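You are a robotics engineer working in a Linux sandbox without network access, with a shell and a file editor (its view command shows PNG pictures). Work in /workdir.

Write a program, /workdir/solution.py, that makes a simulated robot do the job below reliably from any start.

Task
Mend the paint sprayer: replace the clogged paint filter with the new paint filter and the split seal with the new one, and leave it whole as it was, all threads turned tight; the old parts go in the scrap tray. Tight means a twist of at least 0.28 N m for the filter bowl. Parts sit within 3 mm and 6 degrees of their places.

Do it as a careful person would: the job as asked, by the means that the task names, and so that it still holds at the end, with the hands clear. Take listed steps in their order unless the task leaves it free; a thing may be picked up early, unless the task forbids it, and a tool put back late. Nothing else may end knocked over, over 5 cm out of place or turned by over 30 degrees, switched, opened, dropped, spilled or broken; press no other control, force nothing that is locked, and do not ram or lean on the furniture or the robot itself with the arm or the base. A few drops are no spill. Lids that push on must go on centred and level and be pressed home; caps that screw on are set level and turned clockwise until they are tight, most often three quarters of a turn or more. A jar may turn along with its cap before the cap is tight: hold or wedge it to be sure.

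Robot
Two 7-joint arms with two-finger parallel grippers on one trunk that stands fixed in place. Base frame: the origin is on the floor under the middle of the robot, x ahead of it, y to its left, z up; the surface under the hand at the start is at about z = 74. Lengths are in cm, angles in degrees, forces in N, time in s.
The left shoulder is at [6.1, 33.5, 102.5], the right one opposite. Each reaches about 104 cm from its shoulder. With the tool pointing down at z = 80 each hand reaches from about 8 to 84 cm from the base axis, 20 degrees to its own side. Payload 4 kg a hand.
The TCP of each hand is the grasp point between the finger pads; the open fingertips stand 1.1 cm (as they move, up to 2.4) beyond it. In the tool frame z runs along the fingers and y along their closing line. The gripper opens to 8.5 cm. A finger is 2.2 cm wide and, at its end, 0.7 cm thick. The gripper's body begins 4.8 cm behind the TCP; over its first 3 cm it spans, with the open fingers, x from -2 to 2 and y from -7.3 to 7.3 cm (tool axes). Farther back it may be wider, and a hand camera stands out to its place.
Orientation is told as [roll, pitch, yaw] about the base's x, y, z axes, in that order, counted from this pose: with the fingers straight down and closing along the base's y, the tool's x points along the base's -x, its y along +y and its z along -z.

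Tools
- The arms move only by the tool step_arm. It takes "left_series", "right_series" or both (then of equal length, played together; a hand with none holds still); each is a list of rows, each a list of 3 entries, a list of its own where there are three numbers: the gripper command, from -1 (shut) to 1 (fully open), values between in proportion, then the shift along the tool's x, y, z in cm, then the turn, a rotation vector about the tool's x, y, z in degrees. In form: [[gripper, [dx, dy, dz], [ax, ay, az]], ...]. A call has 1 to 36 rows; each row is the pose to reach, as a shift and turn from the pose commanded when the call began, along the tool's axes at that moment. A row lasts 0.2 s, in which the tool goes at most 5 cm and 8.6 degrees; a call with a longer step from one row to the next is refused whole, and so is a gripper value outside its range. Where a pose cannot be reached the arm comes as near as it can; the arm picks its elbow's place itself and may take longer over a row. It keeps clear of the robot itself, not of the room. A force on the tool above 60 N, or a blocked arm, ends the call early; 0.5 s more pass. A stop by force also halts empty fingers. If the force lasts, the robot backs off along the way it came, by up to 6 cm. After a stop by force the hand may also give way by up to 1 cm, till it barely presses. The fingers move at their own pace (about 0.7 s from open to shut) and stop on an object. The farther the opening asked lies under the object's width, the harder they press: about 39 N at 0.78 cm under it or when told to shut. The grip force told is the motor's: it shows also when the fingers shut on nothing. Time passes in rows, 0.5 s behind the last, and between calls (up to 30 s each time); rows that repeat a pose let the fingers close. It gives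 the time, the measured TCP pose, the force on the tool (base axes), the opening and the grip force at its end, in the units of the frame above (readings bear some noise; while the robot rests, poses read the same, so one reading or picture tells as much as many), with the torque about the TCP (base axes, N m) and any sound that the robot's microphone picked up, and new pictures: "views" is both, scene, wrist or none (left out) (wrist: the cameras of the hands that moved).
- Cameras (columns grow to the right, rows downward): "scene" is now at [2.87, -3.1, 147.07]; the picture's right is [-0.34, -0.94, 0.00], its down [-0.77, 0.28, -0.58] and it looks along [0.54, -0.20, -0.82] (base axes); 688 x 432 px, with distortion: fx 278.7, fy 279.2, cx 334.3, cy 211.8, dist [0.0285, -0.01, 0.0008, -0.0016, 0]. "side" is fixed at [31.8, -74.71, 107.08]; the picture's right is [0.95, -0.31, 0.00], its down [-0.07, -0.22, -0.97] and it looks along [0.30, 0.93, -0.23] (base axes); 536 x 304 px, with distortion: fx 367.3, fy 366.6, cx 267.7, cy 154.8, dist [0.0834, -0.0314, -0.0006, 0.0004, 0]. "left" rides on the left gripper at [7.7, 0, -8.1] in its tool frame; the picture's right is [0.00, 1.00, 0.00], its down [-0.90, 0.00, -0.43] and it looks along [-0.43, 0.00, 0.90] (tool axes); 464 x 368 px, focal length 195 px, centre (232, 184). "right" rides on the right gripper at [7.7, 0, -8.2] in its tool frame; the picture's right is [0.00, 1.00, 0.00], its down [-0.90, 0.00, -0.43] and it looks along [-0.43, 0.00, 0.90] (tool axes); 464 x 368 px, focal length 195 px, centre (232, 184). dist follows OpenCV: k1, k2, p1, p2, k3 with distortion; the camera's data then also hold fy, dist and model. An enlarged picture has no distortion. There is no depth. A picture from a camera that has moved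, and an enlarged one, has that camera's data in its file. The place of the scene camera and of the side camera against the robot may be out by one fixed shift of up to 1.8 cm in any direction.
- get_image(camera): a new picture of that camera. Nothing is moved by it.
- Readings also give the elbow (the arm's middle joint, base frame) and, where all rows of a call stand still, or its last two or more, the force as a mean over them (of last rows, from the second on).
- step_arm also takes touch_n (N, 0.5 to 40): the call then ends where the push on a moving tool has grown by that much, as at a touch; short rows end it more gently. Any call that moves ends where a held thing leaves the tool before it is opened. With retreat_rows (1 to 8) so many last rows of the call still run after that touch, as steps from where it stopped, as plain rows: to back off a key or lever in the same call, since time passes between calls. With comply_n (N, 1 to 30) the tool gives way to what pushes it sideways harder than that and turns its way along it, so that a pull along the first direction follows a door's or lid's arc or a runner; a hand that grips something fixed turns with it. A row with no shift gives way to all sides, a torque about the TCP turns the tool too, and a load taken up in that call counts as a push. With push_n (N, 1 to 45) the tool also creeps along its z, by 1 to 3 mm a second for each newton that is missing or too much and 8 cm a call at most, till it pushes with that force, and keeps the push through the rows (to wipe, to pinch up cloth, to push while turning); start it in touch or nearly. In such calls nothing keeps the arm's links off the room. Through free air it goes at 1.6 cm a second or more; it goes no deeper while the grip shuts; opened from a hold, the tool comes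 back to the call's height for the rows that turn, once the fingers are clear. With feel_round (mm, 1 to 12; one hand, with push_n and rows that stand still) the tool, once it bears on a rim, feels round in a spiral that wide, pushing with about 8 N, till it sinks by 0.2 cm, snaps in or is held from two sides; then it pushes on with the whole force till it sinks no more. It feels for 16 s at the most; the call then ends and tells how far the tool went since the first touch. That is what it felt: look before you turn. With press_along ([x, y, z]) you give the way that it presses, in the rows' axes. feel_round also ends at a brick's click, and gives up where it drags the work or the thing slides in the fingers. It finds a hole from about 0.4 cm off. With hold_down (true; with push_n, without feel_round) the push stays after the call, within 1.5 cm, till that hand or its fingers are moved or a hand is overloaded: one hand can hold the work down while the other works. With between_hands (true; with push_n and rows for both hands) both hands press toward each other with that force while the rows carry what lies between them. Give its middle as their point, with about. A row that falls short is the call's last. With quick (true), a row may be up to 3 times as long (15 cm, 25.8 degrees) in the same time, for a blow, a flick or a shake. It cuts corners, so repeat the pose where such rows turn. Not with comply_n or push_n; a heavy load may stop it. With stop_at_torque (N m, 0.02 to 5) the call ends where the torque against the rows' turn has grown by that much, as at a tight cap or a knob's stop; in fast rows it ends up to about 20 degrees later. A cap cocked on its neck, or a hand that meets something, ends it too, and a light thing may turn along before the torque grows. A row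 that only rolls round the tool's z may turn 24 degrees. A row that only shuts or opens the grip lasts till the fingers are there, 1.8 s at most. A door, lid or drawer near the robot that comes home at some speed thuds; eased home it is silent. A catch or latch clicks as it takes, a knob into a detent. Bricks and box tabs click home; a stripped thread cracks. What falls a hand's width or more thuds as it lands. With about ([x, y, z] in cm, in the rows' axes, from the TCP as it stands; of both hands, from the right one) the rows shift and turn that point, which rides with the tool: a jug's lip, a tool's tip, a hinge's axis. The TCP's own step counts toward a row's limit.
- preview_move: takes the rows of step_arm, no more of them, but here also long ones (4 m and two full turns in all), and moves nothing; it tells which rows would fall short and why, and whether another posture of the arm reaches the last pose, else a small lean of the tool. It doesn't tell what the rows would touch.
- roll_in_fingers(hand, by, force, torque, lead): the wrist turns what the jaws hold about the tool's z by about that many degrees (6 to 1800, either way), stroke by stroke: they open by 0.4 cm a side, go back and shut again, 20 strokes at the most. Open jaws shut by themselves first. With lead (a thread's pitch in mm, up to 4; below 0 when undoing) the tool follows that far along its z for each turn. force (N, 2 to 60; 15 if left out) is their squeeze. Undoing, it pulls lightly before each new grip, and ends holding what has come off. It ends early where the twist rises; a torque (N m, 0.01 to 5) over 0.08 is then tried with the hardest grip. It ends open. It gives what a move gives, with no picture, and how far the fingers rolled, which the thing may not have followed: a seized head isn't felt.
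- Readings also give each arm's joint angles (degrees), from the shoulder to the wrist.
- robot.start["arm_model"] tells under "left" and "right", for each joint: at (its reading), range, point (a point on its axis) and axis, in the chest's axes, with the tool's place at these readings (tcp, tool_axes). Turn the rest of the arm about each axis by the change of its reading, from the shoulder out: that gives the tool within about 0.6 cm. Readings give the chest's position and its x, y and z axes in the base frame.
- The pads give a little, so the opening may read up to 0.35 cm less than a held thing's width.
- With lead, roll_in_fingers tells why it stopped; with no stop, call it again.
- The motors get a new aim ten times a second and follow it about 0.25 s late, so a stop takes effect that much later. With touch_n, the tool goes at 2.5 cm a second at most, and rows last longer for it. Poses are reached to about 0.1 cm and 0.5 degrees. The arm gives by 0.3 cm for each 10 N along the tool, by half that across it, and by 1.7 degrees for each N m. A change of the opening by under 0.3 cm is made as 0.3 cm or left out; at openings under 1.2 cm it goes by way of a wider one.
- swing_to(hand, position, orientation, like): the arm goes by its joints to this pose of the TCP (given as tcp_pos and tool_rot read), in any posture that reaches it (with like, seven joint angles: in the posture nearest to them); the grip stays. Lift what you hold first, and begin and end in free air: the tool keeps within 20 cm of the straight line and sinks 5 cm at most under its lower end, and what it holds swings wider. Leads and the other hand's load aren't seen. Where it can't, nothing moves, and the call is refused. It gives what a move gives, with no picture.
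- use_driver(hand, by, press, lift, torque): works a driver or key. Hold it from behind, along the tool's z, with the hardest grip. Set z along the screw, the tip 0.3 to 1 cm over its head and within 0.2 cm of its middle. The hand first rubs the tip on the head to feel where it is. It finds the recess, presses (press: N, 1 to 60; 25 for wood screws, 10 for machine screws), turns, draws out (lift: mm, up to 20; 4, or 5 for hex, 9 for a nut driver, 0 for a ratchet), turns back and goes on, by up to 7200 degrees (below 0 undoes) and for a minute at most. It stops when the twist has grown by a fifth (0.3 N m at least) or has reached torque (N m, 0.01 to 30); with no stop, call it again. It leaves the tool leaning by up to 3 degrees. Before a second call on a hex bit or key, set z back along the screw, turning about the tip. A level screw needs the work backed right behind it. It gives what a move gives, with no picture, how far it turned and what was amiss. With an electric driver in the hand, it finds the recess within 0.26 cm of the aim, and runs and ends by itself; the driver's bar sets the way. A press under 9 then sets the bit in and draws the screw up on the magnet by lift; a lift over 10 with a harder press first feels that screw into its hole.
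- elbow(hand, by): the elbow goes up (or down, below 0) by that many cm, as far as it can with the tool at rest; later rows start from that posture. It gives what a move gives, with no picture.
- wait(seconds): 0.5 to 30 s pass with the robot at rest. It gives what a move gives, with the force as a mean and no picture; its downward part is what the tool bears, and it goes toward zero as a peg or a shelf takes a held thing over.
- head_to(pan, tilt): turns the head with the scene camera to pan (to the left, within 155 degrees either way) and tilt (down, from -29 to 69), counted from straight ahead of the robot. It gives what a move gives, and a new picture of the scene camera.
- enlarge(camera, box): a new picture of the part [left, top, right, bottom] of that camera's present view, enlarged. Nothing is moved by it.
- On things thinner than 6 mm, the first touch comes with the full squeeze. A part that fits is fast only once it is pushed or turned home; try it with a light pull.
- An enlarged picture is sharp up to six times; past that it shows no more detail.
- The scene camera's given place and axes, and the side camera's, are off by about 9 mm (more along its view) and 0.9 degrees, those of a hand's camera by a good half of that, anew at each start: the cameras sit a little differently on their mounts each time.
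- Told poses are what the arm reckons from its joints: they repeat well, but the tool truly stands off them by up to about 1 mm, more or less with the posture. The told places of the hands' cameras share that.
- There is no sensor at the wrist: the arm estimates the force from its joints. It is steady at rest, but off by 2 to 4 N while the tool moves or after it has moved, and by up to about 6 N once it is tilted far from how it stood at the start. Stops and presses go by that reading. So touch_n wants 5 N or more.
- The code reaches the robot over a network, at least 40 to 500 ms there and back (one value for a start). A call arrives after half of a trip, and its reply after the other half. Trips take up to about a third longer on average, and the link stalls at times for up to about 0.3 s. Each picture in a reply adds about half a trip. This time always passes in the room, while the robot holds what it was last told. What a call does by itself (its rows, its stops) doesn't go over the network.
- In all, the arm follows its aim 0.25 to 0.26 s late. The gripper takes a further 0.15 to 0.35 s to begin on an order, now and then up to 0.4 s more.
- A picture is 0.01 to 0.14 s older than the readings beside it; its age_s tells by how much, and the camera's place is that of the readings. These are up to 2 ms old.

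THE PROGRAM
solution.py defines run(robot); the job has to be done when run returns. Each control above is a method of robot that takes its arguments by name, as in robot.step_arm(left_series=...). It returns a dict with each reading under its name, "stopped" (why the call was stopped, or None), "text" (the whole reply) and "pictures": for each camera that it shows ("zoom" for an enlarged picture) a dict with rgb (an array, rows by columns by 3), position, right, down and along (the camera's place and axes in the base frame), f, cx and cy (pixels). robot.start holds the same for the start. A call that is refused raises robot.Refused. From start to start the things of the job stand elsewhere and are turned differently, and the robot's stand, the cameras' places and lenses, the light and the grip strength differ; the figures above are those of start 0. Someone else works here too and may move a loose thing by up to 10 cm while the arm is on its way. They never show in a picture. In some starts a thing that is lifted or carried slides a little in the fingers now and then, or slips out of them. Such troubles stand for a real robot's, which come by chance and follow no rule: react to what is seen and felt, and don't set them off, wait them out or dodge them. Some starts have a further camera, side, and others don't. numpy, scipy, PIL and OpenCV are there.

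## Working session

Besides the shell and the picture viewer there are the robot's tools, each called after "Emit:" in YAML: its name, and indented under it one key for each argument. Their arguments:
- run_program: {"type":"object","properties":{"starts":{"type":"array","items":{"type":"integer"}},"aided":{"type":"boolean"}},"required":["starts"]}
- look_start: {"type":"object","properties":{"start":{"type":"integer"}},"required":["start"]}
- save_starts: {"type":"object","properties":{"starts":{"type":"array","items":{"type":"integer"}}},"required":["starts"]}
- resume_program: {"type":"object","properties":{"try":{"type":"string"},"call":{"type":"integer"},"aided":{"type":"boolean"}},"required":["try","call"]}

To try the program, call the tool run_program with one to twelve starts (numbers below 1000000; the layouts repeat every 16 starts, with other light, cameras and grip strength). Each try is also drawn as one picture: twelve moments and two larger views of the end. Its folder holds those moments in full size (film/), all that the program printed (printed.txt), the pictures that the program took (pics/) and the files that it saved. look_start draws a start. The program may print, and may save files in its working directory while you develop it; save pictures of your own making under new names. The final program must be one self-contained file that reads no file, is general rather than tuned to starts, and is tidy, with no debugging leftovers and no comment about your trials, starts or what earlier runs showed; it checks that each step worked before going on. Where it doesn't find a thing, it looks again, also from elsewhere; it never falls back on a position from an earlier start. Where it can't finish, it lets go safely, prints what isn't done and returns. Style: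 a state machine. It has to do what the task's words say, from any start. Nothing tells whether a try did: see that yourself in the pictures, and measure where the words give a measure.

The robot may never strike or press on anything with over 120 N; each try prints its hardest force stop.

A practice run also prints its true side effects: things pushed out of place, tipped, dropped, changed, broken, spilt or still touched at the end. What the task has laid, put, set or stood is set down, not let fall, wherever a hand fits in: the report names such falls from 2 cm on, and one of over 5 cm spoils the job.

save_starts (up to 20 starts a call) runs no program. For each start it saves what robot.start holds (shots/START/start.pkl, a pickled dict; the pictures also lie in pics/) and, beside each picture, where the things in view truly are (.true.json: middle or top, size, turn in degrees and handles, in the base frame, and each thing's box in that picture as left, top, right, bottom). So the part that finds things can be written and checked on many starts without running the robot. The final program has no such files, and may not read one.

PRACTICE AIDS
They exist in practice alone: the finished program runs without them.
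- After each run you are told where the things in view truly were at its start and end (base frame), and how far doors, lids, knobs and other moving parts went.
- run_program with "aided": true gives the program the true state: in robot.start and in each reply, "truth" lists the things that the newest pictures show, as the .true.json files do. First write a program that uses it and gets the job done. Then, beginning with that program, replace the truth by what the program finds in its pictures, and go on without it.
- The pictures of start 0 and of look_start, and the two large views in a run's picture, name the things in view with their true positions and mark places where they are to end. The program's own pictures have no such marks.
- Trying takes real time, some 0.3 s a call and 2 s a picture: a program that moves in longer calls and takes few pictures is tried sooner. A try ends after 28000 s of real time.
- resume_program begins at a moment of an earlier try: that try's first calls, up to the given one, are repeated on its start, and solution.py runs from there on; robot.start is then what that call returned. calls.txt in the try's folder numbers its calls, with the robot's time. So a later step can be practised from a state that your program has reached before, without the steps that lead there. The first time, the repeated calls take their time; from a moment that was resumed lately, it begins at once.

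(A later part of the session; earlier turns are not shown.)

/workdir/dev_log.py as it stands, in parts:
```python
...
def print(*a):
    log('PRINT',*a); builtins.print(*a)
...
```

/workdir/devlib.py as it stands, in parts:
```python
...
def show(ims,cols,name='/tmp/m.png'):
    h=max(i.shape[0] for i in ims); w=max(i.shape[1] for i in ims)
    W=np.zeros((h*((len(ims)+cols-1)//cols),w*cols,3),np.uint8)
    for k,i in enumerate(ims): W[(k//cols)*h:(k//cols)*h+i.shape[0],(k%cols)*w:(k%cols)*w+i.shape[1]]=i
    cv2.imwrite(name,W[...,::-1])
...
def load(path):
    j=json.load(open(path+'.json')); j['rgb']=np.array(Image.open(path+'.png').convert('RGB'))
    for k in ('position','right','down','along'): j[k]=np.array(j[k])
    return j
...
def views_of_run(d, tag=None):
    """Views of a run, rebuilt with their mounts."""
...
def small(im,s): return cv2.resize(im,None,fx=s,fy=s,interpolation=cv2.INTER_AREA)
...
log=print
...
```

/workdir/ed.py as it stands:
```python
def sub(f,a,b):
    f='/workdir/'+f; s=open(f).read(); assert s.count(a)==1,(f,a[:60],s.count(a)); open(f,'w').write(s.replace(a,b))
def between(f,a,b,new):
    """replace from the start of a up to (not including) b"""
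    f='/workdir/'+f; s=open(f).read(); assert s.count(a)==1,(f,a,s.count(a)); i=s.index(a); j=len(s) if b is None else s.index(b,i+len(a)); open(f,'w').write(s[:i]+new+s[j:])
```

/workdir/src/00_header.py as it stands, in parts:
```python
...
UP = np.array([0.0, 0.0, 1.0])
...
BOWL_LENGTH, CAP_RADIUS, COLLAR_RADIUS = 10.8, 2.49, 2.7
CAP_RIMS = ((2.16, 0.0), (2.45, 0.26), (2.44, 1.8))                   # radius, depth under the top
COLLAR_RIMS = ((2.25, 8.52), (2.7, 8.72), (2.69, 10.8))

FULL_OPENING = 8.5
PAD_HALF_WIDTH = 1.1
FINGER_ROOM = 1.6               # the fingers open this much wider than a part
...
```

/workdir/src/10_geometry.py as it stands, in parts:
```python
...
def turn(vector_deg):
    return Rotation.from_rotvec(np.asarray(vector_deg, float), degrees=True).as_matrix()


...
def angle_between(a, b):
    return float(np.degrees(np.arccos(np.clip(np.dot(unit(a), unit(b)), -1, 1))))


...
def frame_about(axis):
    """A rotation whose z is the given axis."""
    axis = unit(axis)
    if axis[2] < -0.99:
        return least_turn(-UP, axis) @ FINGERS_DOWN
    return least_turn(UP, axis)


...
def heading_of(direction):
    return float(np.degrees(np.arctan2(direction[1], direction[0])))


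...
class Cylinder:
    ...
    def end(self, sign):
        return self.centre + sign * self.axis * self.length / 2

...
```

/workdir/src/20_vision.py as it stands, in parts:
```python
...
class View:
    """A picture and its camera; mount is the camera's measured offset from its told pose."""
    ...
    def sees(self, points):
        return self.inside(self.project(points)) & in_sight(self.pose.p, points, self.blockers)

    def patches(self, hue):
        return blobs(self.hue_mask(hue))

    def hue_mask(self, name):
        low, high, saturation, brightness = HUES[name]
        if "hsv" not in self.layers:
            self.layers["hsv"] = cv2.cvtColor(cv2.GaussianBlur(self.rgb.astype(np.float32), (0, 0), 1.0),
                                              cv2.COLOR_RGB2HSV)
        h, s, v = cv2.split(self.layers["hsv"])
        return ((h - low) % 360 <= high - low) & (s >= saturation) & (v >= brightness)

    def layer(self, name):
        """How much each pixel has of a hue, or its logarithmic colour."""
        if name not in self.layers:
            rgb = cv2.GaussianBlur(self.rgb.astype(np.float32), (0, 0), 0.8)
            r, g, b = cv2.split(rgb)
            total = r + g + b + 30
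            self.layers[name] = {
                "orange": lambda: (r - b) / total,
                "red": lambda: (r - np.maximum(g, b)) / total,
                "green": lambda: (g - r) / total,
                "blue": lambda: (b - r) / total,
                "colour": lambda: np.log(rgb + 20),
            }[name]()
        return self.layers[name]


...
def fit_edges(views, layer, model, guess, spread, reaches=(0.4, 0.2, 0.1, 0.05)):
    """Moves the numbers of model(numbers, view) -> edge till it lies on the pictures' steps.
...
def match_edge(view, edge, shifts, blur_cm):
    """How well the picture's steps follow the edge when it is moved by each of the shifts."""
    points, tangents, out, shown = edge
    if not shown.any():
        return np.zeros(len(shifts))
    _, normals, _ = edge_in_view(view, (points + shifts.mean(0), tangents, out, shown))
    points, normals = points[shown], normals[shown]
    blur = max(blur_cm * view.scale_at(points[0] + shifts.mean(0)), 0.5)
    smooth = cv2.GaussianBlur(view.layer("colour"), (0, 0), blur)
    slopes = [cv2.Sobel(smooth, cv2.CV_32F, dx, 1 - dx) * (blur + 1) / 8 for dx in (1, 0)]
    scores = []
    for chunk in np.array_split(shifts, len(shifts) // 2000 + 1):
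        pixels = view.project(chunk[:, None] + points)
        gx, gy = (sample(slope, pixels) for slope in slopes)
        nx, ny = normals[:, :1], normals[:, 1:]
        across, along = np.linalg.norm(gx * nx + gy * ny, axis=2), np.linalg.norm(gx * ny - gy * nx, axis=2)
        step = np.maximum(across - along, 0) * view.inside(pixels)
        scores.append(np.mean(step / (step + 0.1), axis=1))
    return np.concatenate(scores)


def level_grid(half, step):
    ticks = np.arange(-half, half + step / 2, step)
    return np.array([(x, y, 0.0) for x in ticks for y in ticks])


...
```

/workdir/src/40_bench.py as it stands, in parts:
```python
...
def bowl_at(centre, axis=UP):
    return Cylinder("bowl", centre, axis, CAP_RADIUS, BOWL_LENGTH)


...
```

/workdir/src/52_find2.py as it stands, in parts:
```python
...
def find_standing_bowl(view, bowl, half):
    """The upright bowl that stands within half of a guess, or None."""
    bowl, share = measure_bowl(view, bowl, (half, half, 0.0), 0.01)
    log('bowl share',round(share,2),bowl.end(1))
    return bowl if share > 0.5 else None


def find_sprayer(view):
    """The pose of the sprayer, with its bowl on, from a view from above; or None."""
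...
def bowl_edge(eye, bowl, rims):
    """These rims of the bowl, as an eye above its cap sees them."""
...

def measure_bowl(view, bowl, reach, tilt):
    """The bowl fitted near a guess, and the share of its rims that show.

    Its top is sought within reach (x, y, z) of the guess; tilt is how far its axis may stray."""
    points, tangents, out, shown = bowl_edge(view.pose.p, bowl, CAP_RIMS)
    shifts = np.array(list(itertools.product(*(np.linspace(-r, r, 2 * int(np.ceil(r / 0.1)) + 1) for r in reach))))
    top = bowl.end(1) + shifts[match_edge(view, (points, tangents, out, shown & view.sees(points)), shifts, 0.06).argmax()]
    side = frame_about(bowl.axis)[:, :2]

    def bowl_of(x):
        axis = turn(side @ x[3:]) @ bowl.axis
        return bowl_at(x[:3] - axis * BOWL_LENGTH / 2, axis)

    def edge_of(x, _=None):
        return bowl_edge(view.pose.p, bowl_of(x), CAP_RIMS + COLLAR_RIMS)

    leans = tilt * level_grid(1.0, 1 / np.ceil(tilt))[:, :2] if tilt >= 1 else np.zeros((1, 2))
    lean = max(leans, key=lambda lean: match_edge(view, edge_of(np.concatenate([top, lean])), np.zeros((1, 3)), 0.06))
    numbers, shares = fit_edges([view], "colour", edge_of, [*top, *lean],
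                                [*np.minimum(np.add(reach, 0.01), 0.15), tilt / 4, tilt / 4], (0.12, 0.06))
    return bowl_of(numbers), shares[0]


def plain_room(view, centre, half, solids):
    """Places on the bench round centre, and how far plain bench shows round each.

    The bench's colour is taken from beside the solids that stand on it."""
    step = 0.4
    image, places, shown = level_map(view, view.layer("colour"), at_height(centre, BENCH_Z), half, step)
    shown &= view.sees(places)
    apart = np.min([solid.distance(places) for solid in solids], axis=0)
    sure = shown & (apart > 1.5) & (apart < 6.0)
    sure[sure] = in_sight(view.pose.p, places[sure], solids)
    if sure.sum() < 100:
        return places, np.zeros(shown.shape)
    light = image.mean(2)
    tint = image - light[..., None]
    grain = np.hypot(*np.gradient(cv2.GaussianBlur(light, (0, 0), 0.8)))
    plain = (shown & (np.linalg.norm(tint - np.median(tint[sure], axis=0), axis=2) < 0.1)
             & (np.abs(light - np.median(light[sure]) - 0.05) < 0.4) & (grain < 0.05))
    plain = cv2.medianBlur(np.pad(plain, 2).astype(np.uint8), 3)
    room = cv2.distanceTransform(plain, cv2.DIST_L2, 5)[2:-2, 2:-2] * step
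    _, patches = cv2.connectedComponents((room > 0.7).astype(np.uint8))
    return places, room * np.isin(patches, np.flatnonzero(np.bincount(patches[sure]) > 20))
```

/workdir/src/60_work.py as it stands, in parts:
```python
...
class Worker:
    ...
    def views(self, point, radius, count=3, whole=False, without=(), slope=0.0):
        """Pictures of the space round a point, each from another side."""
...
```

```bash
cd /workdir && python - <<'E'
from ed import *
between('src/00_header.py','CAP_RIMS =','\nFULL_OPENING','''CAP_RIMS = ((2.2, 0.0), (2.5, 0.3), (2.5, 1.8))                       # radius, depth under the top
COLLAR_RIMS = ((2.25, 8.6), (2.7, 8.77), (2.7, 10.8))
''')
between('src/52_find2.py','def measure_bowl','def plain_room','''def measure_bowl(view, bowl, half, rise, tilt):
    """The bowl fitted near a guess, and the share of its rims that show.

    Its top is sought within half to the sides and rise in height; tilt is how far its axis may stray."""
    frame = frame_about(bowl.axis)

    def bowl_of(x):
        axis = turn(frame[:, :2] @ x[3:]) @ bowl.axis
        return bowl_at(x[:3] - axis * BOWL_LENGTH / 2, axis)

    def cap_of(x, _=None):
        return bowl_edge(view.pose.p, bowl_of(x), CAP_RIMS)

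    def whole_of(x, _=None):
        return bowl_edge(view.pose.p, bowl_of(x), CAP_RIMS + COLLAR_RIMS)

    numbers, spread = np.array([*bowl.end(1), 0, 0]), [half, half, rise, tilt, tilt]
    points, tangents, out, shown = cap_of(numbers)
    shifts = level_grid(half + rise, 0.08) @ frame.T
    numbers[:3] += shifts[match_edge(view, (points, tangents, out, shown & view.sees(points)), shifts, 0.06).argmax()]
    numbers, _ = fit_edges([view], "colour", cap_of, numbers, spread, (0.15, 0.1, 0.06))
    if tilt >= 1:
        leans = [np.array([*numbers[:3], *lean[:2]]) for lean in level_grid(tilt, 1.0)]
        numbers = max(leans, key=lambda x: match_edge(view, whole_of(x), np.zeros((1, 3)), 0.08)[0])
    numbers, shares = fit_edges([view], "colour", whole_of, numbers, spread, (0.12, 0.06))
    return bowl_of(numbers), shares[0]


''')
sub('src/52_find2.py','measure_bowl(view, bowl, (half, half, 0.0), 0.01)','measure_bowl(view, bowl, half, 0.1, 0.01)')
sub('src/20_vision.py','''    smooth = cv2.GaussianBlur(view.layer("colour"), (0, 0), blur)
    slopes = [cv2.Sobel(smooth, cv2.CV_32F, dx, 1 - dx) * (blur + 1) / 8 for dx in (1, 0)]
''','''    slopes = view.slopes(round(blur, 1))
''')
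sub('src/20_vision.py','''    def layer(self, name):''','''    def slopes(self, blur):
        """How the blurred colour changes to the right and downward."""
        if blur not in self.layers:
            smooth = cv2.GaussianBlur(self.layer("colour"), (0, 0), blur)
            self.layers[blur] = [cv2.Sobel(smooth, cv2.CV_32F, dx, 1 - dx) * (blur + 1) / 8 for dx in (1, 0)]
        return self.layers[blur]

    def layer(self, name):''')
E
cat > t14.py <<'E'
from devlib import *
import devlib
devlib.log=lambda *a:None
rng=np.random.default_rng(0)
D=[d for d in sorted(glob.glob('runs/027_*')+glob.glob('runs/023_*')+glob.glob('runs/026_*')) if os.path.exists(d+'/views.jsonl')]
ALL=[v for d in D for v in views_of_run(d)]
E=[];t=time.time()
V=[v for v in ALL if 'sight_bowl' in v.r['tag']]*2
for v in V:
    c=np.array(v.truth['filter bowl']['centre']); a=v.tool.R
    ax=turn(a[:,1]*rng.uniform(-5,5))@UP
    top=c+UP*5.4+a@[rng.uniform(-.3,.3),0,rng.uniform(-.6,.6)]
    b,s=measure_bowl(v,bowl_at(top-ax*5.4,ax),.3,.6,6)
    E.append([*(a.T@(b.centre-c)),angle_between(b.axis,UP),s])
    if s<.7: print(v.name,np.array(E[-1]),a.T@(top-c-UP*5.4),angle_between(ax,UP))
E=np.array(E); print(E.mean(0),E.std(0),E.min(0),E.max(0),(time.time()-t)/len(V))
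E=[];t=time.time(); F=[]
V=[v for v in ALL if 'reach_for' in v.r['tag'] and 'bowl' in v.r['tag'] and v.truth['filter bowl']['centre'][2]>70]
for v in V:
    c=np.array(v.truth['filter bowl']['centre'])
    b,s=measure_bowl(v,bowl_at(c+[*rng.uniform(-.6,.6,2),0]),.7,0.1,0.01)
    E.append([*(v.tool.R.T@(b.centre-c)),angle_between(b.axis,UP),s])
    F.append(measure_bowl(v,bowl_at(c+rng.uniform(1.3,3)*turn(UP*rng.uniform(0,360))[0]),.7,0.1,0.01)[1])
E=np.array(E); print(E.mean(0),E.std(0),E.min(0),E.max(0),(time.time()-t)/len(V)); print('false',np.sort(F)[-8:])
E=[];t=time.time(); F=[]
for d in D:
    V=[v for v in views_of_run(d) if 'find_near/views' in v.r['tag']]
    if len(V)<2: continue
    v=V[1]; c=np.array(v.truth['filter bowl']['centre']); p=find_sprayer(v)
    if p is None: print(d,None); continue
    b,s=measure_bowl(v,bowl_at(p.p+UP*10.6),.2,0.1,0.01)
    for k in range(4): F.append(measure_bowl(v,bowl_at(c+rng.uniform(3,10)*turn(UP*rng.uniform(0,360))[0]),1,0.1,0.01)[1])
    E.append([*(p.p-c)[:2],s,heading_of(p.R[:,0])])
E=np.array(E); print(E.mean(0),E.std(0),E.min(0),E.max(0),(time.time()-t)/len(D)); print('false',np.sort(F)[-8:])
E
python t14.py
```

```text
runs/023_start103/pics/077_zoom [ 0.21  0.1  -0.68  1.4   0.61] [-0.05  0.   -0.57] 2.002850254145627
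runs/027_start119/pics/216_zoom [ 0.19  0.24 -0.38  2.83  0.6 ] [ 0.28  0.   -0.58] 4.2742266480057385
runs/027_start122/pics/082_zoom [ 0.37  0.05 -0.54  1.12  0.64] [ 0.13 -0.   -0.58] 4.716176719145615
runs/027_start123/pics/073_zoom [ 0.2   0.08 -0.3   0.86  0.69] [ 0.2   0.   -0.52] 4.338897115995899
runs/023_start104/pics/073_zoom [ 0.22  0.08 -0.26  0.57  0.69] [ 0.25 -0.   -0.55] 0.9348719407262179
runs/027_start122/pics/082_zoom [ 0.37  0.05 -0.54  1.12  0.64] [ 0.05 -0.   -0.36] 4.072398791267532
[-0.01  0.03 -0.03  0.42  0.8 ] [0.1  0.07 0.13 0.38 0.06] [-0.22 -0.12 -0.68  0.05  0.6 ] [0.37 0.24 0.1  2.83 0.89] 0.2822776247815388
[-0.02  0.01 -0.    0.    0.75] [0.07 0.05 0.05 0.   0.04] [-0.18 -0.11 -0.18  0.    0.66] [0.1  0.15 0.06 0.   0.86] 0.22313873171806337
false [0.22 0.22 0.22 0.23 0.25 0.25 0.26 0.28]
[-0.03 -0.02  0.77 -0.09] [0.06 0.08 0.03 0.12] [-0.12 -0.19  0.71 -0.34] [0.11 0.12 0.84 0.11] 1.0964346826076508
false [0.39 0.4  0.41 0.43 0.45 0.47 0.47 0.52]
```

```bash
cd /workdir && grep -n -B8 -A3 "left the tool" runs/023_start111/log.txt | cut -c1-330; sed -n 78,92p runs/023_start111/calls.txt | cut -c1-260; ls runs/023_start111 runs/023_start111/film; cat runs/023_start111/printed.txt | tail
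```

```text
10-[ 59  167.6   6.9] roll_in_fingers {'hand': 'left', 'by': -1480.0, 'force': 30, 'lead': -2} -> ['fingers rolled: -850.0', 'strokes: 5']
11-[ 60  240.2   6.9] roll_in_fingers {'hand': 'left', 'by': -630.0, 'force': 30, 'lead': -2} -> ['fingers rolled: -630.0', 'strokes: 5']
12-[ 65  248.3   7.1] sight bowl [-0.23  0.04  5.1 ] [-0. -0. -1.] 0.810126582278481 None
13-[ 67  256.6   7.3] HOVER bowl [48.17 23.3  79.4 ] [0. 0. 1.] lean [ 0. -0.] hd 90 posture [28.4 44.1 62.9] risk 0.4 open 4.88
14-[ 73  266.5   7.3] LOWER gap 0.05 F [ 0.   0.7 -2.3] open 4.88
15-[ 75  269.9   7.3] STATE scrap_filter
16-[ 75  269.9   7.9] GRIP old filter left slant 45 at [58.96  6.37 88.18] lean [-45.   0.] hd 90 posture [ 20.   51.1 115.2] risk 0.0 part [58.96  4.89 84.4 ] truth ([59.0, 5.0, 84.4], 0)
17-[ 78  274.9   7.9] old filter [58.9   5.07 88.  ] 0.7982911994433948
18:[ 88  291.3   8.1] step_arm {'views': 'none'} -> ['heard: thud', 'stopped in row 16 (left hand): the held thing left the tool; the commanded pose is now the measured one']
19:[ 88  291.3   8.1] PRINT scrap_filter: the left hand was stopped: stopped in row 16 (left hand): the held thing left the tool; the commanded pose is now the measured one
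78 275.0 s enlarge
79 276.1 s step_arm
80 278.7 s step_arm
81 279.7 s step_arm
82 280.6 s step_arm
83 281.7 s step_arm
84 282.7 s step_arm
85 284.5 s step_arm
86 286.3 s step_arm
87 287.5 s step_arm
88 291.3 s step_arm
runs/023_start111:
calls.txt
film
film.png
log.txt
pics
printed.txt
snap_2_survey.pkl
snap_31_chart.pkl
snap_44_take_off_bowl.pkl
snap_6_calibrate.pkl
snap_75_scrap_filter.pkl
solution.py
views.jsonl

runs/023_start111/film:
00_0s.png
01_8s.png
02_23s.png
03_34s.png
04_47s.png
05_62s.png
06_75s.png
07_87s.png
08_98s.png
09_240s.png
10_268s.png
11_291s.png
scrap_filter: the left hand was stopped: stopped in row 16 (left hand): the held thing left the tool; the commanded pose is now the measured one
```

```bash
cd /workdir && for d in runs/023_* runs/027_*; do echo $d $(grep -h " sight \[" $d/log.txt | sed 's/.*sight //; s/ neck.*//' | tr -s ' ' | tr '\n' ';'); done
```

```text
runs/023_start100 [-0.02 -0.11 1.83] [ 0.01 0.01 -1. ];[ 1.62 -0.05 3.82] [-0.7 -0. -0.72];
runs/023_start101 [-0.11 0.15 2.14] [-0.12 0.14 -0.98];[-0.14 0.19 3.76] [-0. 0.02 -1. ];
runs/023_start102 [ 0.04 -0.03 1.79] [ 0.01 0. -1. ];[ 1.29 -0.03 3.28] [-0.49 -0. -0.87];
runs/023_start103
runs/023_start104
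runs/023_start105 [-0.03 -0.06 1.88] [ 0.01 0.01 -1. ];[ 0.69 -0.06 3.36] [-0.26 -0.01 -0.97];
runs/023_start106 [ 0.08 -0.08 1.72] [ 0.03 -0.02 -1. ];[0.68 0.07 3.33] [-0.25 0.01 -0.97];
runs/023_start107
runs/023_start108 [-0.01 0.04 1.89] [ 0. -0. -1.];[-0.59 0.05 3.56] [ 0.19 0. -0.98];
runs/023_start109 [0.08 0.06 1.93] [ 0.19 -0.01 -0.98];[0.57 0.04 3.41] [-0.26 0. -0.97];
runs/023_start110
runs/023_start111
runs/027_start112 [0.1 0.12 1.7 ] [ 0.02 -0.01 -1. ];[-0.54 0.17 3.52] [ 0.21 -0.02 -0.98];
runs/027_start113 [ 0.01 -0.17 1.75] [ 0.03 -0.02 -1. ];[-0.53 -0.19 3.63] [ 0.2 0.01 -0.98];
runs/027_start114
runs/027_start115 [ 0.1 -0.08 1.7 ] [ 0.02 -0.01 -1. ];[ 1.07 -0.07 3.53] [-0.53 -0.02 -0.85];
runs/027_start116 [-0.1 0.12 1.6 ] [ 0.02 -0.01 -1. ];[1.54 0.01 3.64] [-0.7 -0.02 -0.71];
runs/027_start117 [ 0.02 -0. 1.63] [ 0.01 0.03 -1. ];[-0.05 -0.03 3.62] [-0.02 0.01 -1. ];
runs/027_start118 [-0.03 -0.08 1.7 ] [ 0.01 0. -1. ];[ 1.21 -0.01 3.28] [-0.49 -0. -0.87];
runs/027_start119 [ 0.03 -0.05 1.61] [ 0.01 -0.01 -1. ];[ 1.53 -0.03 3.92] [-0.73 -0.03 -0.68];
runs/027_start120 [ 0.09 -0.01 1.67] [ 0.02 0.03 -1. ];[-0.54 0.03 3.61] [ 0.2 -0.02 -0.98];
runs/027_start121 [-0.07 0.02 1.79] [ 0.02 0.01 -1. ];[1. 0.02 3.67] [-0.54 -0.01 -0.84];
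runs/027_start122 [ 0.18 -0.03 1.73] [ 0.02 -0.01 -1. ];[ 1.05 -0.02 3.67] [-0.53 -0. -0.85];
runs/027_start123 [0.19 0.03 1.74] [ 0.04 0.01 -1. ];[-0.33 0.04 3.56] [ 0.2 -0. -0.98];
```

```bash
cd /workdir && cat > t16.py <<'E'
from devlib import *
ims=[]
for s in (112,113,116,117,118,119,121,122):
  V=[v for v in views_of_run(f'runs/027_start{s}') if 'scrap_seal/scrap' in v.r['tag']]
  v=V[-1]; ims.append(v.rgb); print(s,v.truth['clogged paint filter'],v.truth['split seal'],v.truth['scrap tray']['centre'])
show(ims,4)
E
python t16.py
```

```text
112 {'name': 'clogged paint filter', 'centre': [51.6, -19.1, 75.6], 'size': [2.4, 2.4, 7.2], 'yaw': -3.0, 'tilt': 90, 'foot_top_z': [74.2, 77.0]} {'name': 'split seal', 'centre': [47.7, -17.3, 74.6], 'size': [4.1, 4.1, 0.5], 'yaw': -120.0, 'tilt': 0, 'foot_top_z': [74.4, 74.9]} [50.8, -17.5, 75.5]
113 {'name': 'clogged paint filter', 'centre': [50.3, -8.7, 75.6], 'size': [2.4, 2.4, 7.2], 'yaw': -174.0, 'tilt': 90, 'foot_top_z': [74.1, 77.1]} {'name': 'split seal', 'centre': [54.7, -6.7, 74.6], 'size': [4.1, 4.1, 0.5], 'yaw': 164.0, 'tilt': 0, 'foot_top_z': [74.4, 74.9]} [51.6, -6.8, 75.5]
116 {'name': 'clogged paint filter', 'centre': [53.7, -18.6, 75.6], 'size': [2.4, 2.4, 7.2], 'yaw': -173.0, 'tilt': 90, 'foot_top_z': [74.3, 76.9]} {'name': 'split seal', 'centre': [49.0, -17.6, 74.6], 'size': [4.1, 4.1, 0.5], 'yaw': -165.0, 'tilt': 0, 'foot_top_z': [74.4, 74.9]} [52.1, -17.2, 75.5]
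117 {'name': 'clogged paint filter', 'centre': [54.6, -13.1, 75.6], 'size': [2.4, 2.4, 7.2], 'yaw': 82.0, 'tilt': 90, 'foot_top_z': [74.3, 76.9]} {'name': 'split seal', 'centre': [53.4, -8.8, 74.6], 'size': [4.1, 4.1, 0.5], 'yaw': -105.0, 'tilt': 0, 'foot_top_z': [74.4, 74.9]} [53.2, -11.6, 75.5]
118 {'name': 'clogged paint filter', 'centre': [51.2, -11.7, 75.6], 'size': [2.4, 2.4, 7.2], 'yaw': -174.0, 'tilt': 90, 'foot_top_z': [74.3, 76.9]} {'name': 'split seal', 'centre': [55.1, -9.7, 74.6], 'size': [4.1, 4.1, 0.5], 'yaw': -179.0, 'tilt': 0, 'foot_top_z': [74.4, 74.9]} [52.3, -9.9, 75.5]
119 {'name': 'clogged paint filter', 'centre': [54.2, 6.6, 75.6], 'size': [2.4, 2.4, 7.2], 'yaw': -33.0, 'tilt': 90, 'foot_top_z': [74.3, 76.8]} {'name': 'split seal', 'centre': [51.2, 10.4, 74.6], 'size': [4.1, 4.1, 0.5], 'yaw': 15.0, 'tilt': 0, 'foot_top_z': [74.4, 74.9]} [53.7, 9.0, 75.5]
121 {'name': 'clogged paint filter', 'centre': [48.5, -17.7, 75.6], 'size': [2.4, 2.4, 7.2], 'yaw': 180.0, 'tilt': 90, 'foot_top_z': [73.9, 77.2]} {'name': 'split seal', 'centre': [53.3, -16.1, 74.6], 'size': [4.1, 4.1, 0.5], 'yaw': -180.0, 'tilt': 0, 'foot_top_z': [74.4, 74.9]} [50.5, -16.2, 75.5]
122 {'name': 'clogged paint filter', 'centre': [52.9, -18.9, 75.6], 'size': [2.4, 2.4, 7.2], 'yaw': -3.0, 'tilt': 90, 'foot_top_z': [74.1, 77.0]} {'name': 'split seal', 'centre': [48.3, -17.0, 74.6], 'size': [4.1, 4.1, 0.5], 'yaw': -120.0, 'tilt': 0, 'foot_top_z': [74.4, 74.9]} [51.6, -17.0, 75.5]
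```

View /tmp/m.png

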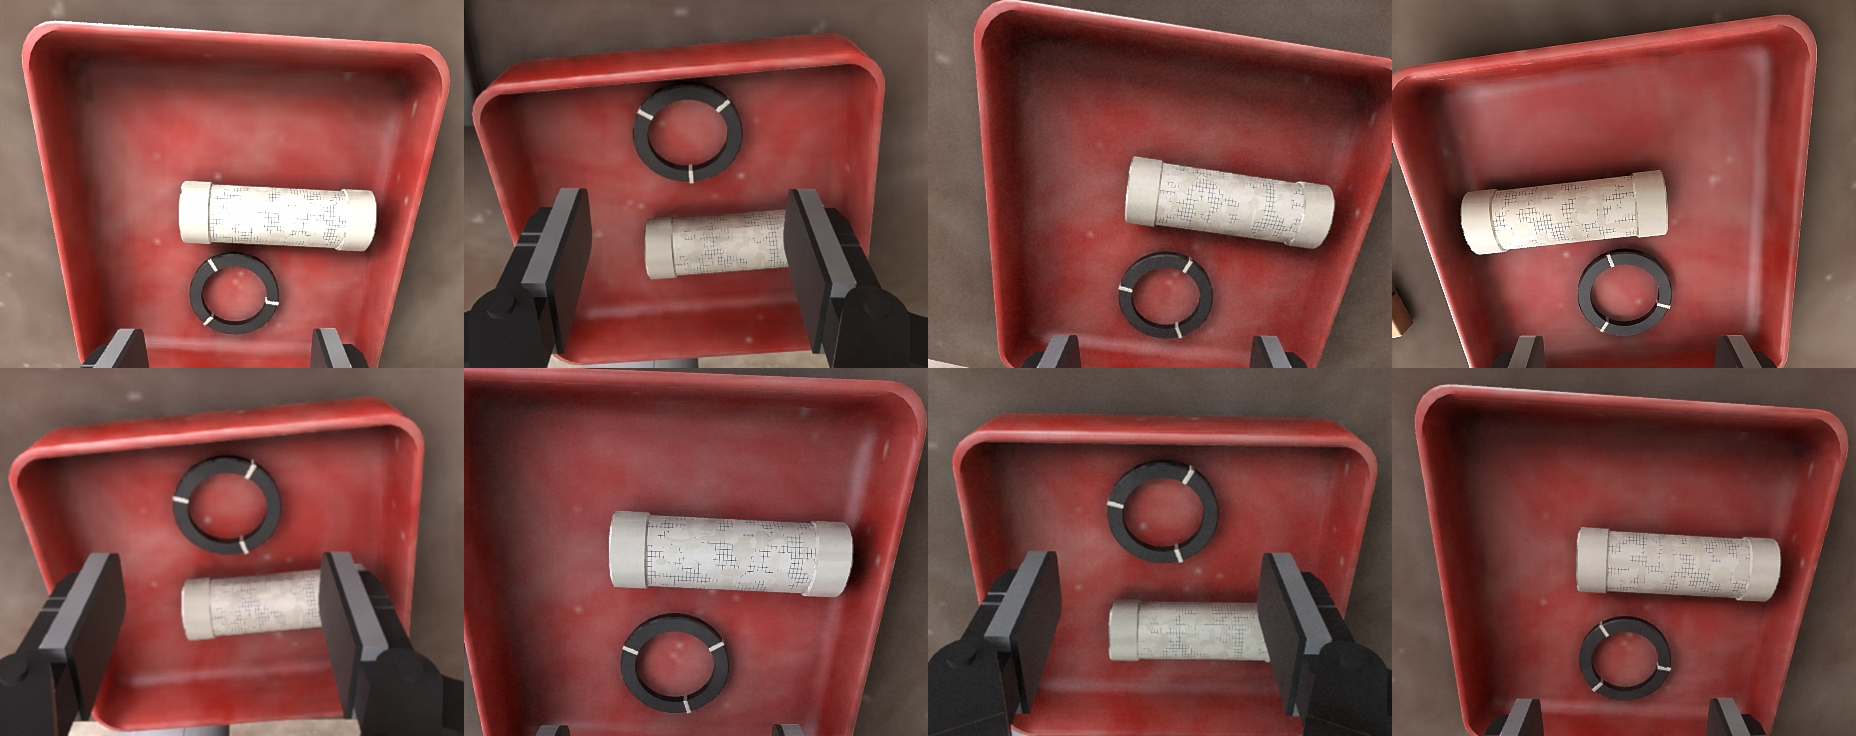

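```bash
cd /workdir && grep -H POSTURE runs/027_*/log.txt | cut -c10-200 | head -30; cat > t16.py <<'E'
from devlib import *
ims=[]
for f in ('runs/027_start114/pics/006_scene','runs/027_start114/pics/007_scene','runs/027_start113/pics/006_scene'):
    v=View(load(f)); im=v.rgb.copy(); m=v.hue_mask('green'); ims.append(v.rgb); im[m]=(0,255,0); ims.append(im)
    print(v.rgb.reshape(-1,3).mean(0), [len(p) for p in v.patches('green')][:5])
show(ims[:4],2)
E
python t16.py; ls runs/027_start114/pics | head -30; cat runs/027_start114/log.txt
```

```text
start113/log.txt:[ 29   53.8   2.2] POSTURE right [70.35 -6.93 99.23] [46.6, 44.2, 54.3, 72.4, -53.7, 58.2, -48.3] [14. 45. 87.  8.]
start113/log.txt:[ 31   56.6   2.3] POSTURE right [59.29  1.56 95.63] [73.6, 54.6, 65.5, 67.9, -26.5, 65.6, -51.1] [12. 70. 93. 40.]
start113/log.txt:[100  331.0   8.1] POSTURE right [54.5  -6.76 81.23] [59.8, 60.5, 64.2, 83.5, -55.8, 71.3, 11.2] [18. 53. 38. 13.]
start113/log.txt:[136  397.0   9.7] POSTURE right [65.41  1.34 85.61] [54.9, 63.0, 60.6, 59.7, -51.9, 70.0, 2.4] [ 9. 59. 34. 18.]
start113/log.txt:[165  448.8  10.4] POSTURE left [51.31 28.91 88.69] [36.2, 35.8, 48.2, 99.9, -30.7, 58.4, -67.6] [  25.   53. -108.   12.]
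start115/log.txt:[ 92  307.3   6.4] POSTURE right [ 60.09 -23.23  81.55] [58.9, 51.3, 42.1, 114.0, 70.3, 9.7, 44.4] [ 31.  49. -35.  94.]
start116/log.txt:[112  386.0   8.2] POSTURE right [ 48.93 -17.59  81.12] [36.3, 38.6, 25.4, 103.5, -23.3, 43.1, 16.6] [27. 42. 18. 15.]
start116/log.txt:[184  535.2  10.3] POSTURE left [52.78 29.09 89.05] [35.1, 37.3, 48.6, 96.5, -31.5, 60.9, -64.9] [  23.   55. -104.   11.]
start118/log.txt:[166  428.8  10.1] POSTURE left [51.45 29.09 88.78] [35.7, 36.1, 48.2, 99.1, -30.6, 59.3, -67.8] [  24.   54. -108.   12.]
start119/log.txt:[ 25   45.4   2.2] POSTURE right [55.03 10.97 95.77] [65.0, 36.8, 33.8, 83.3, -22.6, 38.4, 3.1] [18. 40. 36. 28.]
start121/log.txt:[107  346.9   7.8] POSTURE right [ 53.4  -16.19  81.19] [39.6, 44.4, 32.9, 93.9, -29.0, 50.5, 4.6] [22. 47. 32. 14.]
[129.02 106.71  89.41] [192, 184, 127, 103, 67]
[132.74 110.84  93.92] [197, 157, 120, 74, 68]
[117.84 105.07  93.9 ] [559, 349, 225, 190, 149]
000_left.json
000_left.png
000_right.json
000_right.png
000_scene.json
000_scene.png
000_side.json
000_side.png
001_right.json
001_right.png
002_left.json
002_left.png
006_scene.json
006_scene.png
007_scene.json
007_scene.png
008_scene.json
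008_scene.png
009_scene.json
009_scene.png
010_scene.json
010_scene.png
011_scene.json
011_scene.png
[  2    2.2   0.3] STATE survey
[ 10   17.8   0.5] PRINT survey: the sprayer and the new seal do not show
```

View /tmp/m.png

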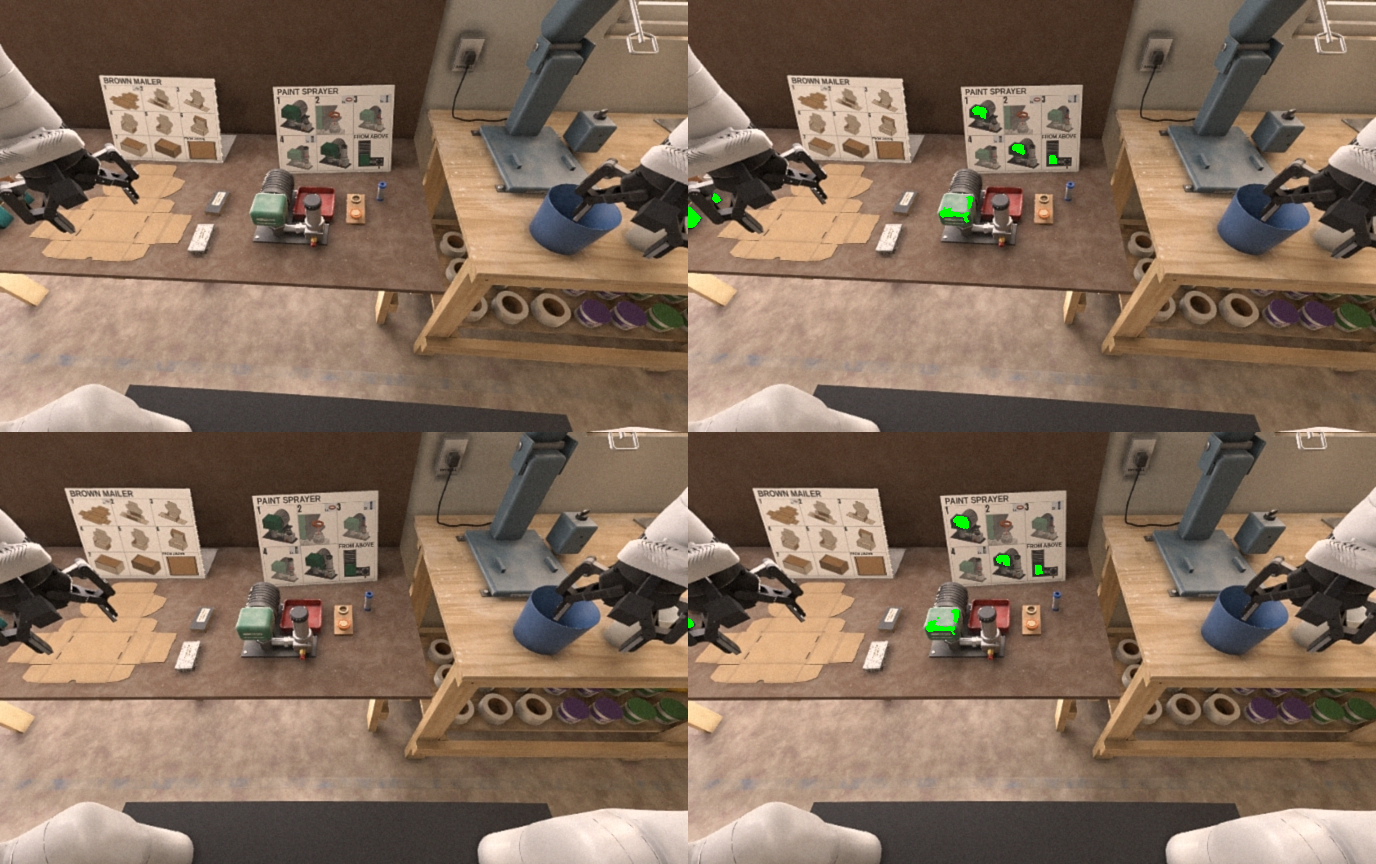

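Emit:
save_starts:
  starts: [2000,2001,2002,2003,2004,2005,2006,2007,2008,2009,2010,2011,2012,2013,2014,2015,2016,2017,2018,2019]

```text
shots/2000: start.pkl, pics/000_scene.true.json, pics/000_right.true.json, pics/000_left.true.json, pics/000_side.true.json
shots/2001: start.pkl, pics/000_scene.true.json, pics/000_right.true.json, pics/000_left.true.json, pics/000_side.true.json
shots/2002: start.pkl, pics/000_scene.true.json, pics/000_right.true.json, pics/000_left.true.json, pics/000_side.true.json
shots/2003: start.pkl, pics/000_scene.true.json, pics/000_right.true.json, pics/000_left.true.json, pics/000_side.true.json
shots/2004: start.pkl, pics/000_scene.true.json, pics/000_right.true.json, pics/000_left.true.json, pics/000_side.true.json
shots/2005: start.pkl, pics/000_scene.true.json, pics/000_right.true.json, pics/000_left.true.json, pics/000_side.true.json
shots/2006: start.pkl, pics/000_scene.true.json, pics/000_right.true.json, pics/000_left.true.json, pics/000_side.true.json
shots/2007: start.pkl, pics/000_scene.true.json, pics/000_right.true.json, pics/000_left.true.json, pics/000_side.true.json
shots/2008: start.pkl, pics/000_scene.true.json, pics/000_right.true.json, pics/000_left.true.json, pics/000_side.true.json
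shots/2009: start.pkl, pics/000_scene.true.json, pics/000_right.true.json, pics/000_left.true.json, pics/000_side.true.json
shots/2010: start.pkl, pics/000_scene.true.json, pics/000_right.true.json, pics/000_left.true.json, pics/000_side.true.json
shots/2011: start.pkl, pics/000_scene.true.json, pics/000_right.true.json, pics/000_left.true.json, pics/000_side.true.json
shots/2012: start.pkl, pics/000_scene.true.json, pics/000_right.true.json, pics/000_left.true.json, pics/000_side.true.json
shots/2013: start.pkl, pics/000_scene.true.json, pics/000_right.true.json, pics/000_left.true.json, pics/000_side.true.json
shots/2014: start.pkl, pics/000_scene.true.json, pics/000_right.true.json, pics/000_left.true.json, pics/000_side.true.json
shots/2015: start.pkl, pics/000_scene.true.json, pics/000_right.true.json, pics/000_left.true.json, pics/000_side.true.json
shots/2016: start.pkl, pics/000_scene.true.json, pics/000_right.true.json, pics/000_left.true.json, pics/000_side.true.json
shots/2017: start.pkl, pics/000_scene.true.json, pics/000_right.true.json, pics/000_left.true.json, pics/000_side.true.json
shots/2018: start.pkl, pics/000_scene.true.json, pics/000_right.true.json, pics/000_left.true.json, pics/000_side.true.json
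shots/2019: start.pkl, pics/000_scene.true.json, pics/000_right.true.json, pics/000_left.true.json, pics/000_side.true.json
```

Emit:
save_starts:
  starts: [2020,2021,2022,2023,2024,2025,2026,2027,2028,2029,2030,2031,2032,2033,2034,2035,2036,2037,2038,2039]

```text
shots/2020: start.pkl, pics/000_scene.true.json, pics/000_right.true.json, pics/000_left.true.json, pics/000_side.true.json
shots/2021: start.pkl, pics/000_scene.true.json, pics/000_right.true.json, pics/000_left.true.json, pics/000_side.true.json
shots/2022: start.pkl, pics/000_scene.true.json, pics/000_right.true.json, pics/000_left.true.json, pics/000_side.true.json
shots/2023: start.pkl, pics/000_scene.true.json, pics/000_right.true.json, pics/000_left.true.json, pics/000_side.true.json
shots/2024: start.pkl, pics/000_scene.true.json, pics/000_right.true.json, pics/000_left.true.json, pics/000_side.true.json
shots/2025: start.pkl, pics/000_scene.true.json, pics/000_right.true.json, pics/000_left.true.json, pics/000_side.true.json
shots/2026: start.pkl, pics/000_scene.true.json, pics/000_right.true.json, pics/000_left.true.json, pics/000_side.true.json
shots/2027: start.pkl, pics/000_scene.true.json, pics/000_right.true.json, pics/000_left.true.json, pics/000_side.true.json
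shots/2028: start.pkl, pics/000_scene.true.json, pics/000_right.true.json, pics/000_left.true.json, pics/000_side.true.json
shots/2029: start.pkl, pics/000_scene.true.json, pics/000_right.true.json, pics/000_left.true.json, pics/000_side.true.json
shots/2030: start.pkl, pics/000_scene.true.json, pics/000_right.true.json, pics/000_left.true.json, pics/000_side.true.json
shots/2031: start.pkl, pics/000_scene.true.json, pics/000_right.true.json, pics/000_left.true.json, pics/000_side.true.json
shots/2032: start.pkl, pics/000_scene.true.json, pics/000_right.true.json, pics/000_left.true.json, pics/000_side.true.json
shots/2033: start.pkl, pics/000_scene.true.json, pics/000_right.true.json, pics/000_left.true.json, pics/000_side.true.json
shots/2034: start.pkl, pics/000_scene.true.json, pics/000_right.true.json, pics/000_left.true.json, pics/000_side.true.json
shots/2035: start.pkl, pics/000_scene.true.json, pics/000_right.true.json, pics/000_left.true.json, pics/000_side.true.json
shots/2036: start.pkl, pics/000_scene.true.json, pics/000_right.true.json, pics/000_left.true.json, pics/000_side.true.json
shots/2037: start.pkl, pics/000_scene.true.json, pics/000_right.true.json, pics/000_left.true.json, pics/000_side.true.json
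shots/2038: start.pkl, pics/000_scene.true.json, pics/000_right.true.json, pics/000_left.true.json, pics/000_side.true.json
shots/2039: start.pkl, pics/000_scene.true.json, pics/000_right.true.json, pics/000_left.true.json, pics/000_side.true.json
```

```bash
cd /workdir && cat > t17.py <<'E'
from devlib import *
S=sorted(int(d.split('/')[-1]) for d in glob.glob('shots/*'))
rows=[]; ims=[]
for s in S:
    r=[s]
    for cam in ('scene','left','right'):
        v=View(load(f'shots/{s}/pics/000_{cam}')); a=v.rgb.reshape(-1,3).astype(float)
        m=a.mean(0); r+=[m.mean(),np.log(m[0]/m[1]),np.log(m[2]/m[1])]
    rows.append(r)
R=np.array(rows); print(len(S)); print(R.mean(0),R.std(0),R.min(0),R.max(0),sep='\n')
order=np.argsort(R[:,2]-R[:,3])
for i in list(order[:3])+list(order[-3:]): ims.append(load(f'shots/{S[i]}/pics/000_scene')['rgb']); print(R[i])
show([small(i,.9) for i in ims],3)
E
python t17.py
```

```text
62
[1322.95  120.11    0.09   -0.09  119.17    0.11   -0.09  118.55    0.1    -0.09]
[947.33  10.54   0.03   0.03   9.99   0.02   0.02  10.97   0.03   0.03]
[ 0.   97.5  -0.03 -0.16 95.44  0.06 -0.14 97.36  0.   -0.15]
[2039.    148.13    0.15    0.02  141.39    0.15   -0.04  143.4     0.17   -0.01]
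[  7.   103.81   0.     0.02 110.29   0.1   -0.04 118.76   0.05  -0.01]
[2037.    124.1    -0.03   -0.04  113.59    0.08   -0.1   122.47    0.1    -0.13]
[2022.    111.64   -0.02   -0.04  127.74    0.12   -0.1   123.26    0.11   -0.11]
[2021.    118.31    0.13   -0.12  102.      0.13   -0.12  118.54    0.13   -0.13]
[  4.   108.88   0.12  -0.16 119.15   0.1   -0.11 100.61   0.11  -0.11]
[2011.    120.79    0.15   -0.15  111.95    0.13   -0.13  110.34    0.     -0.04]
```

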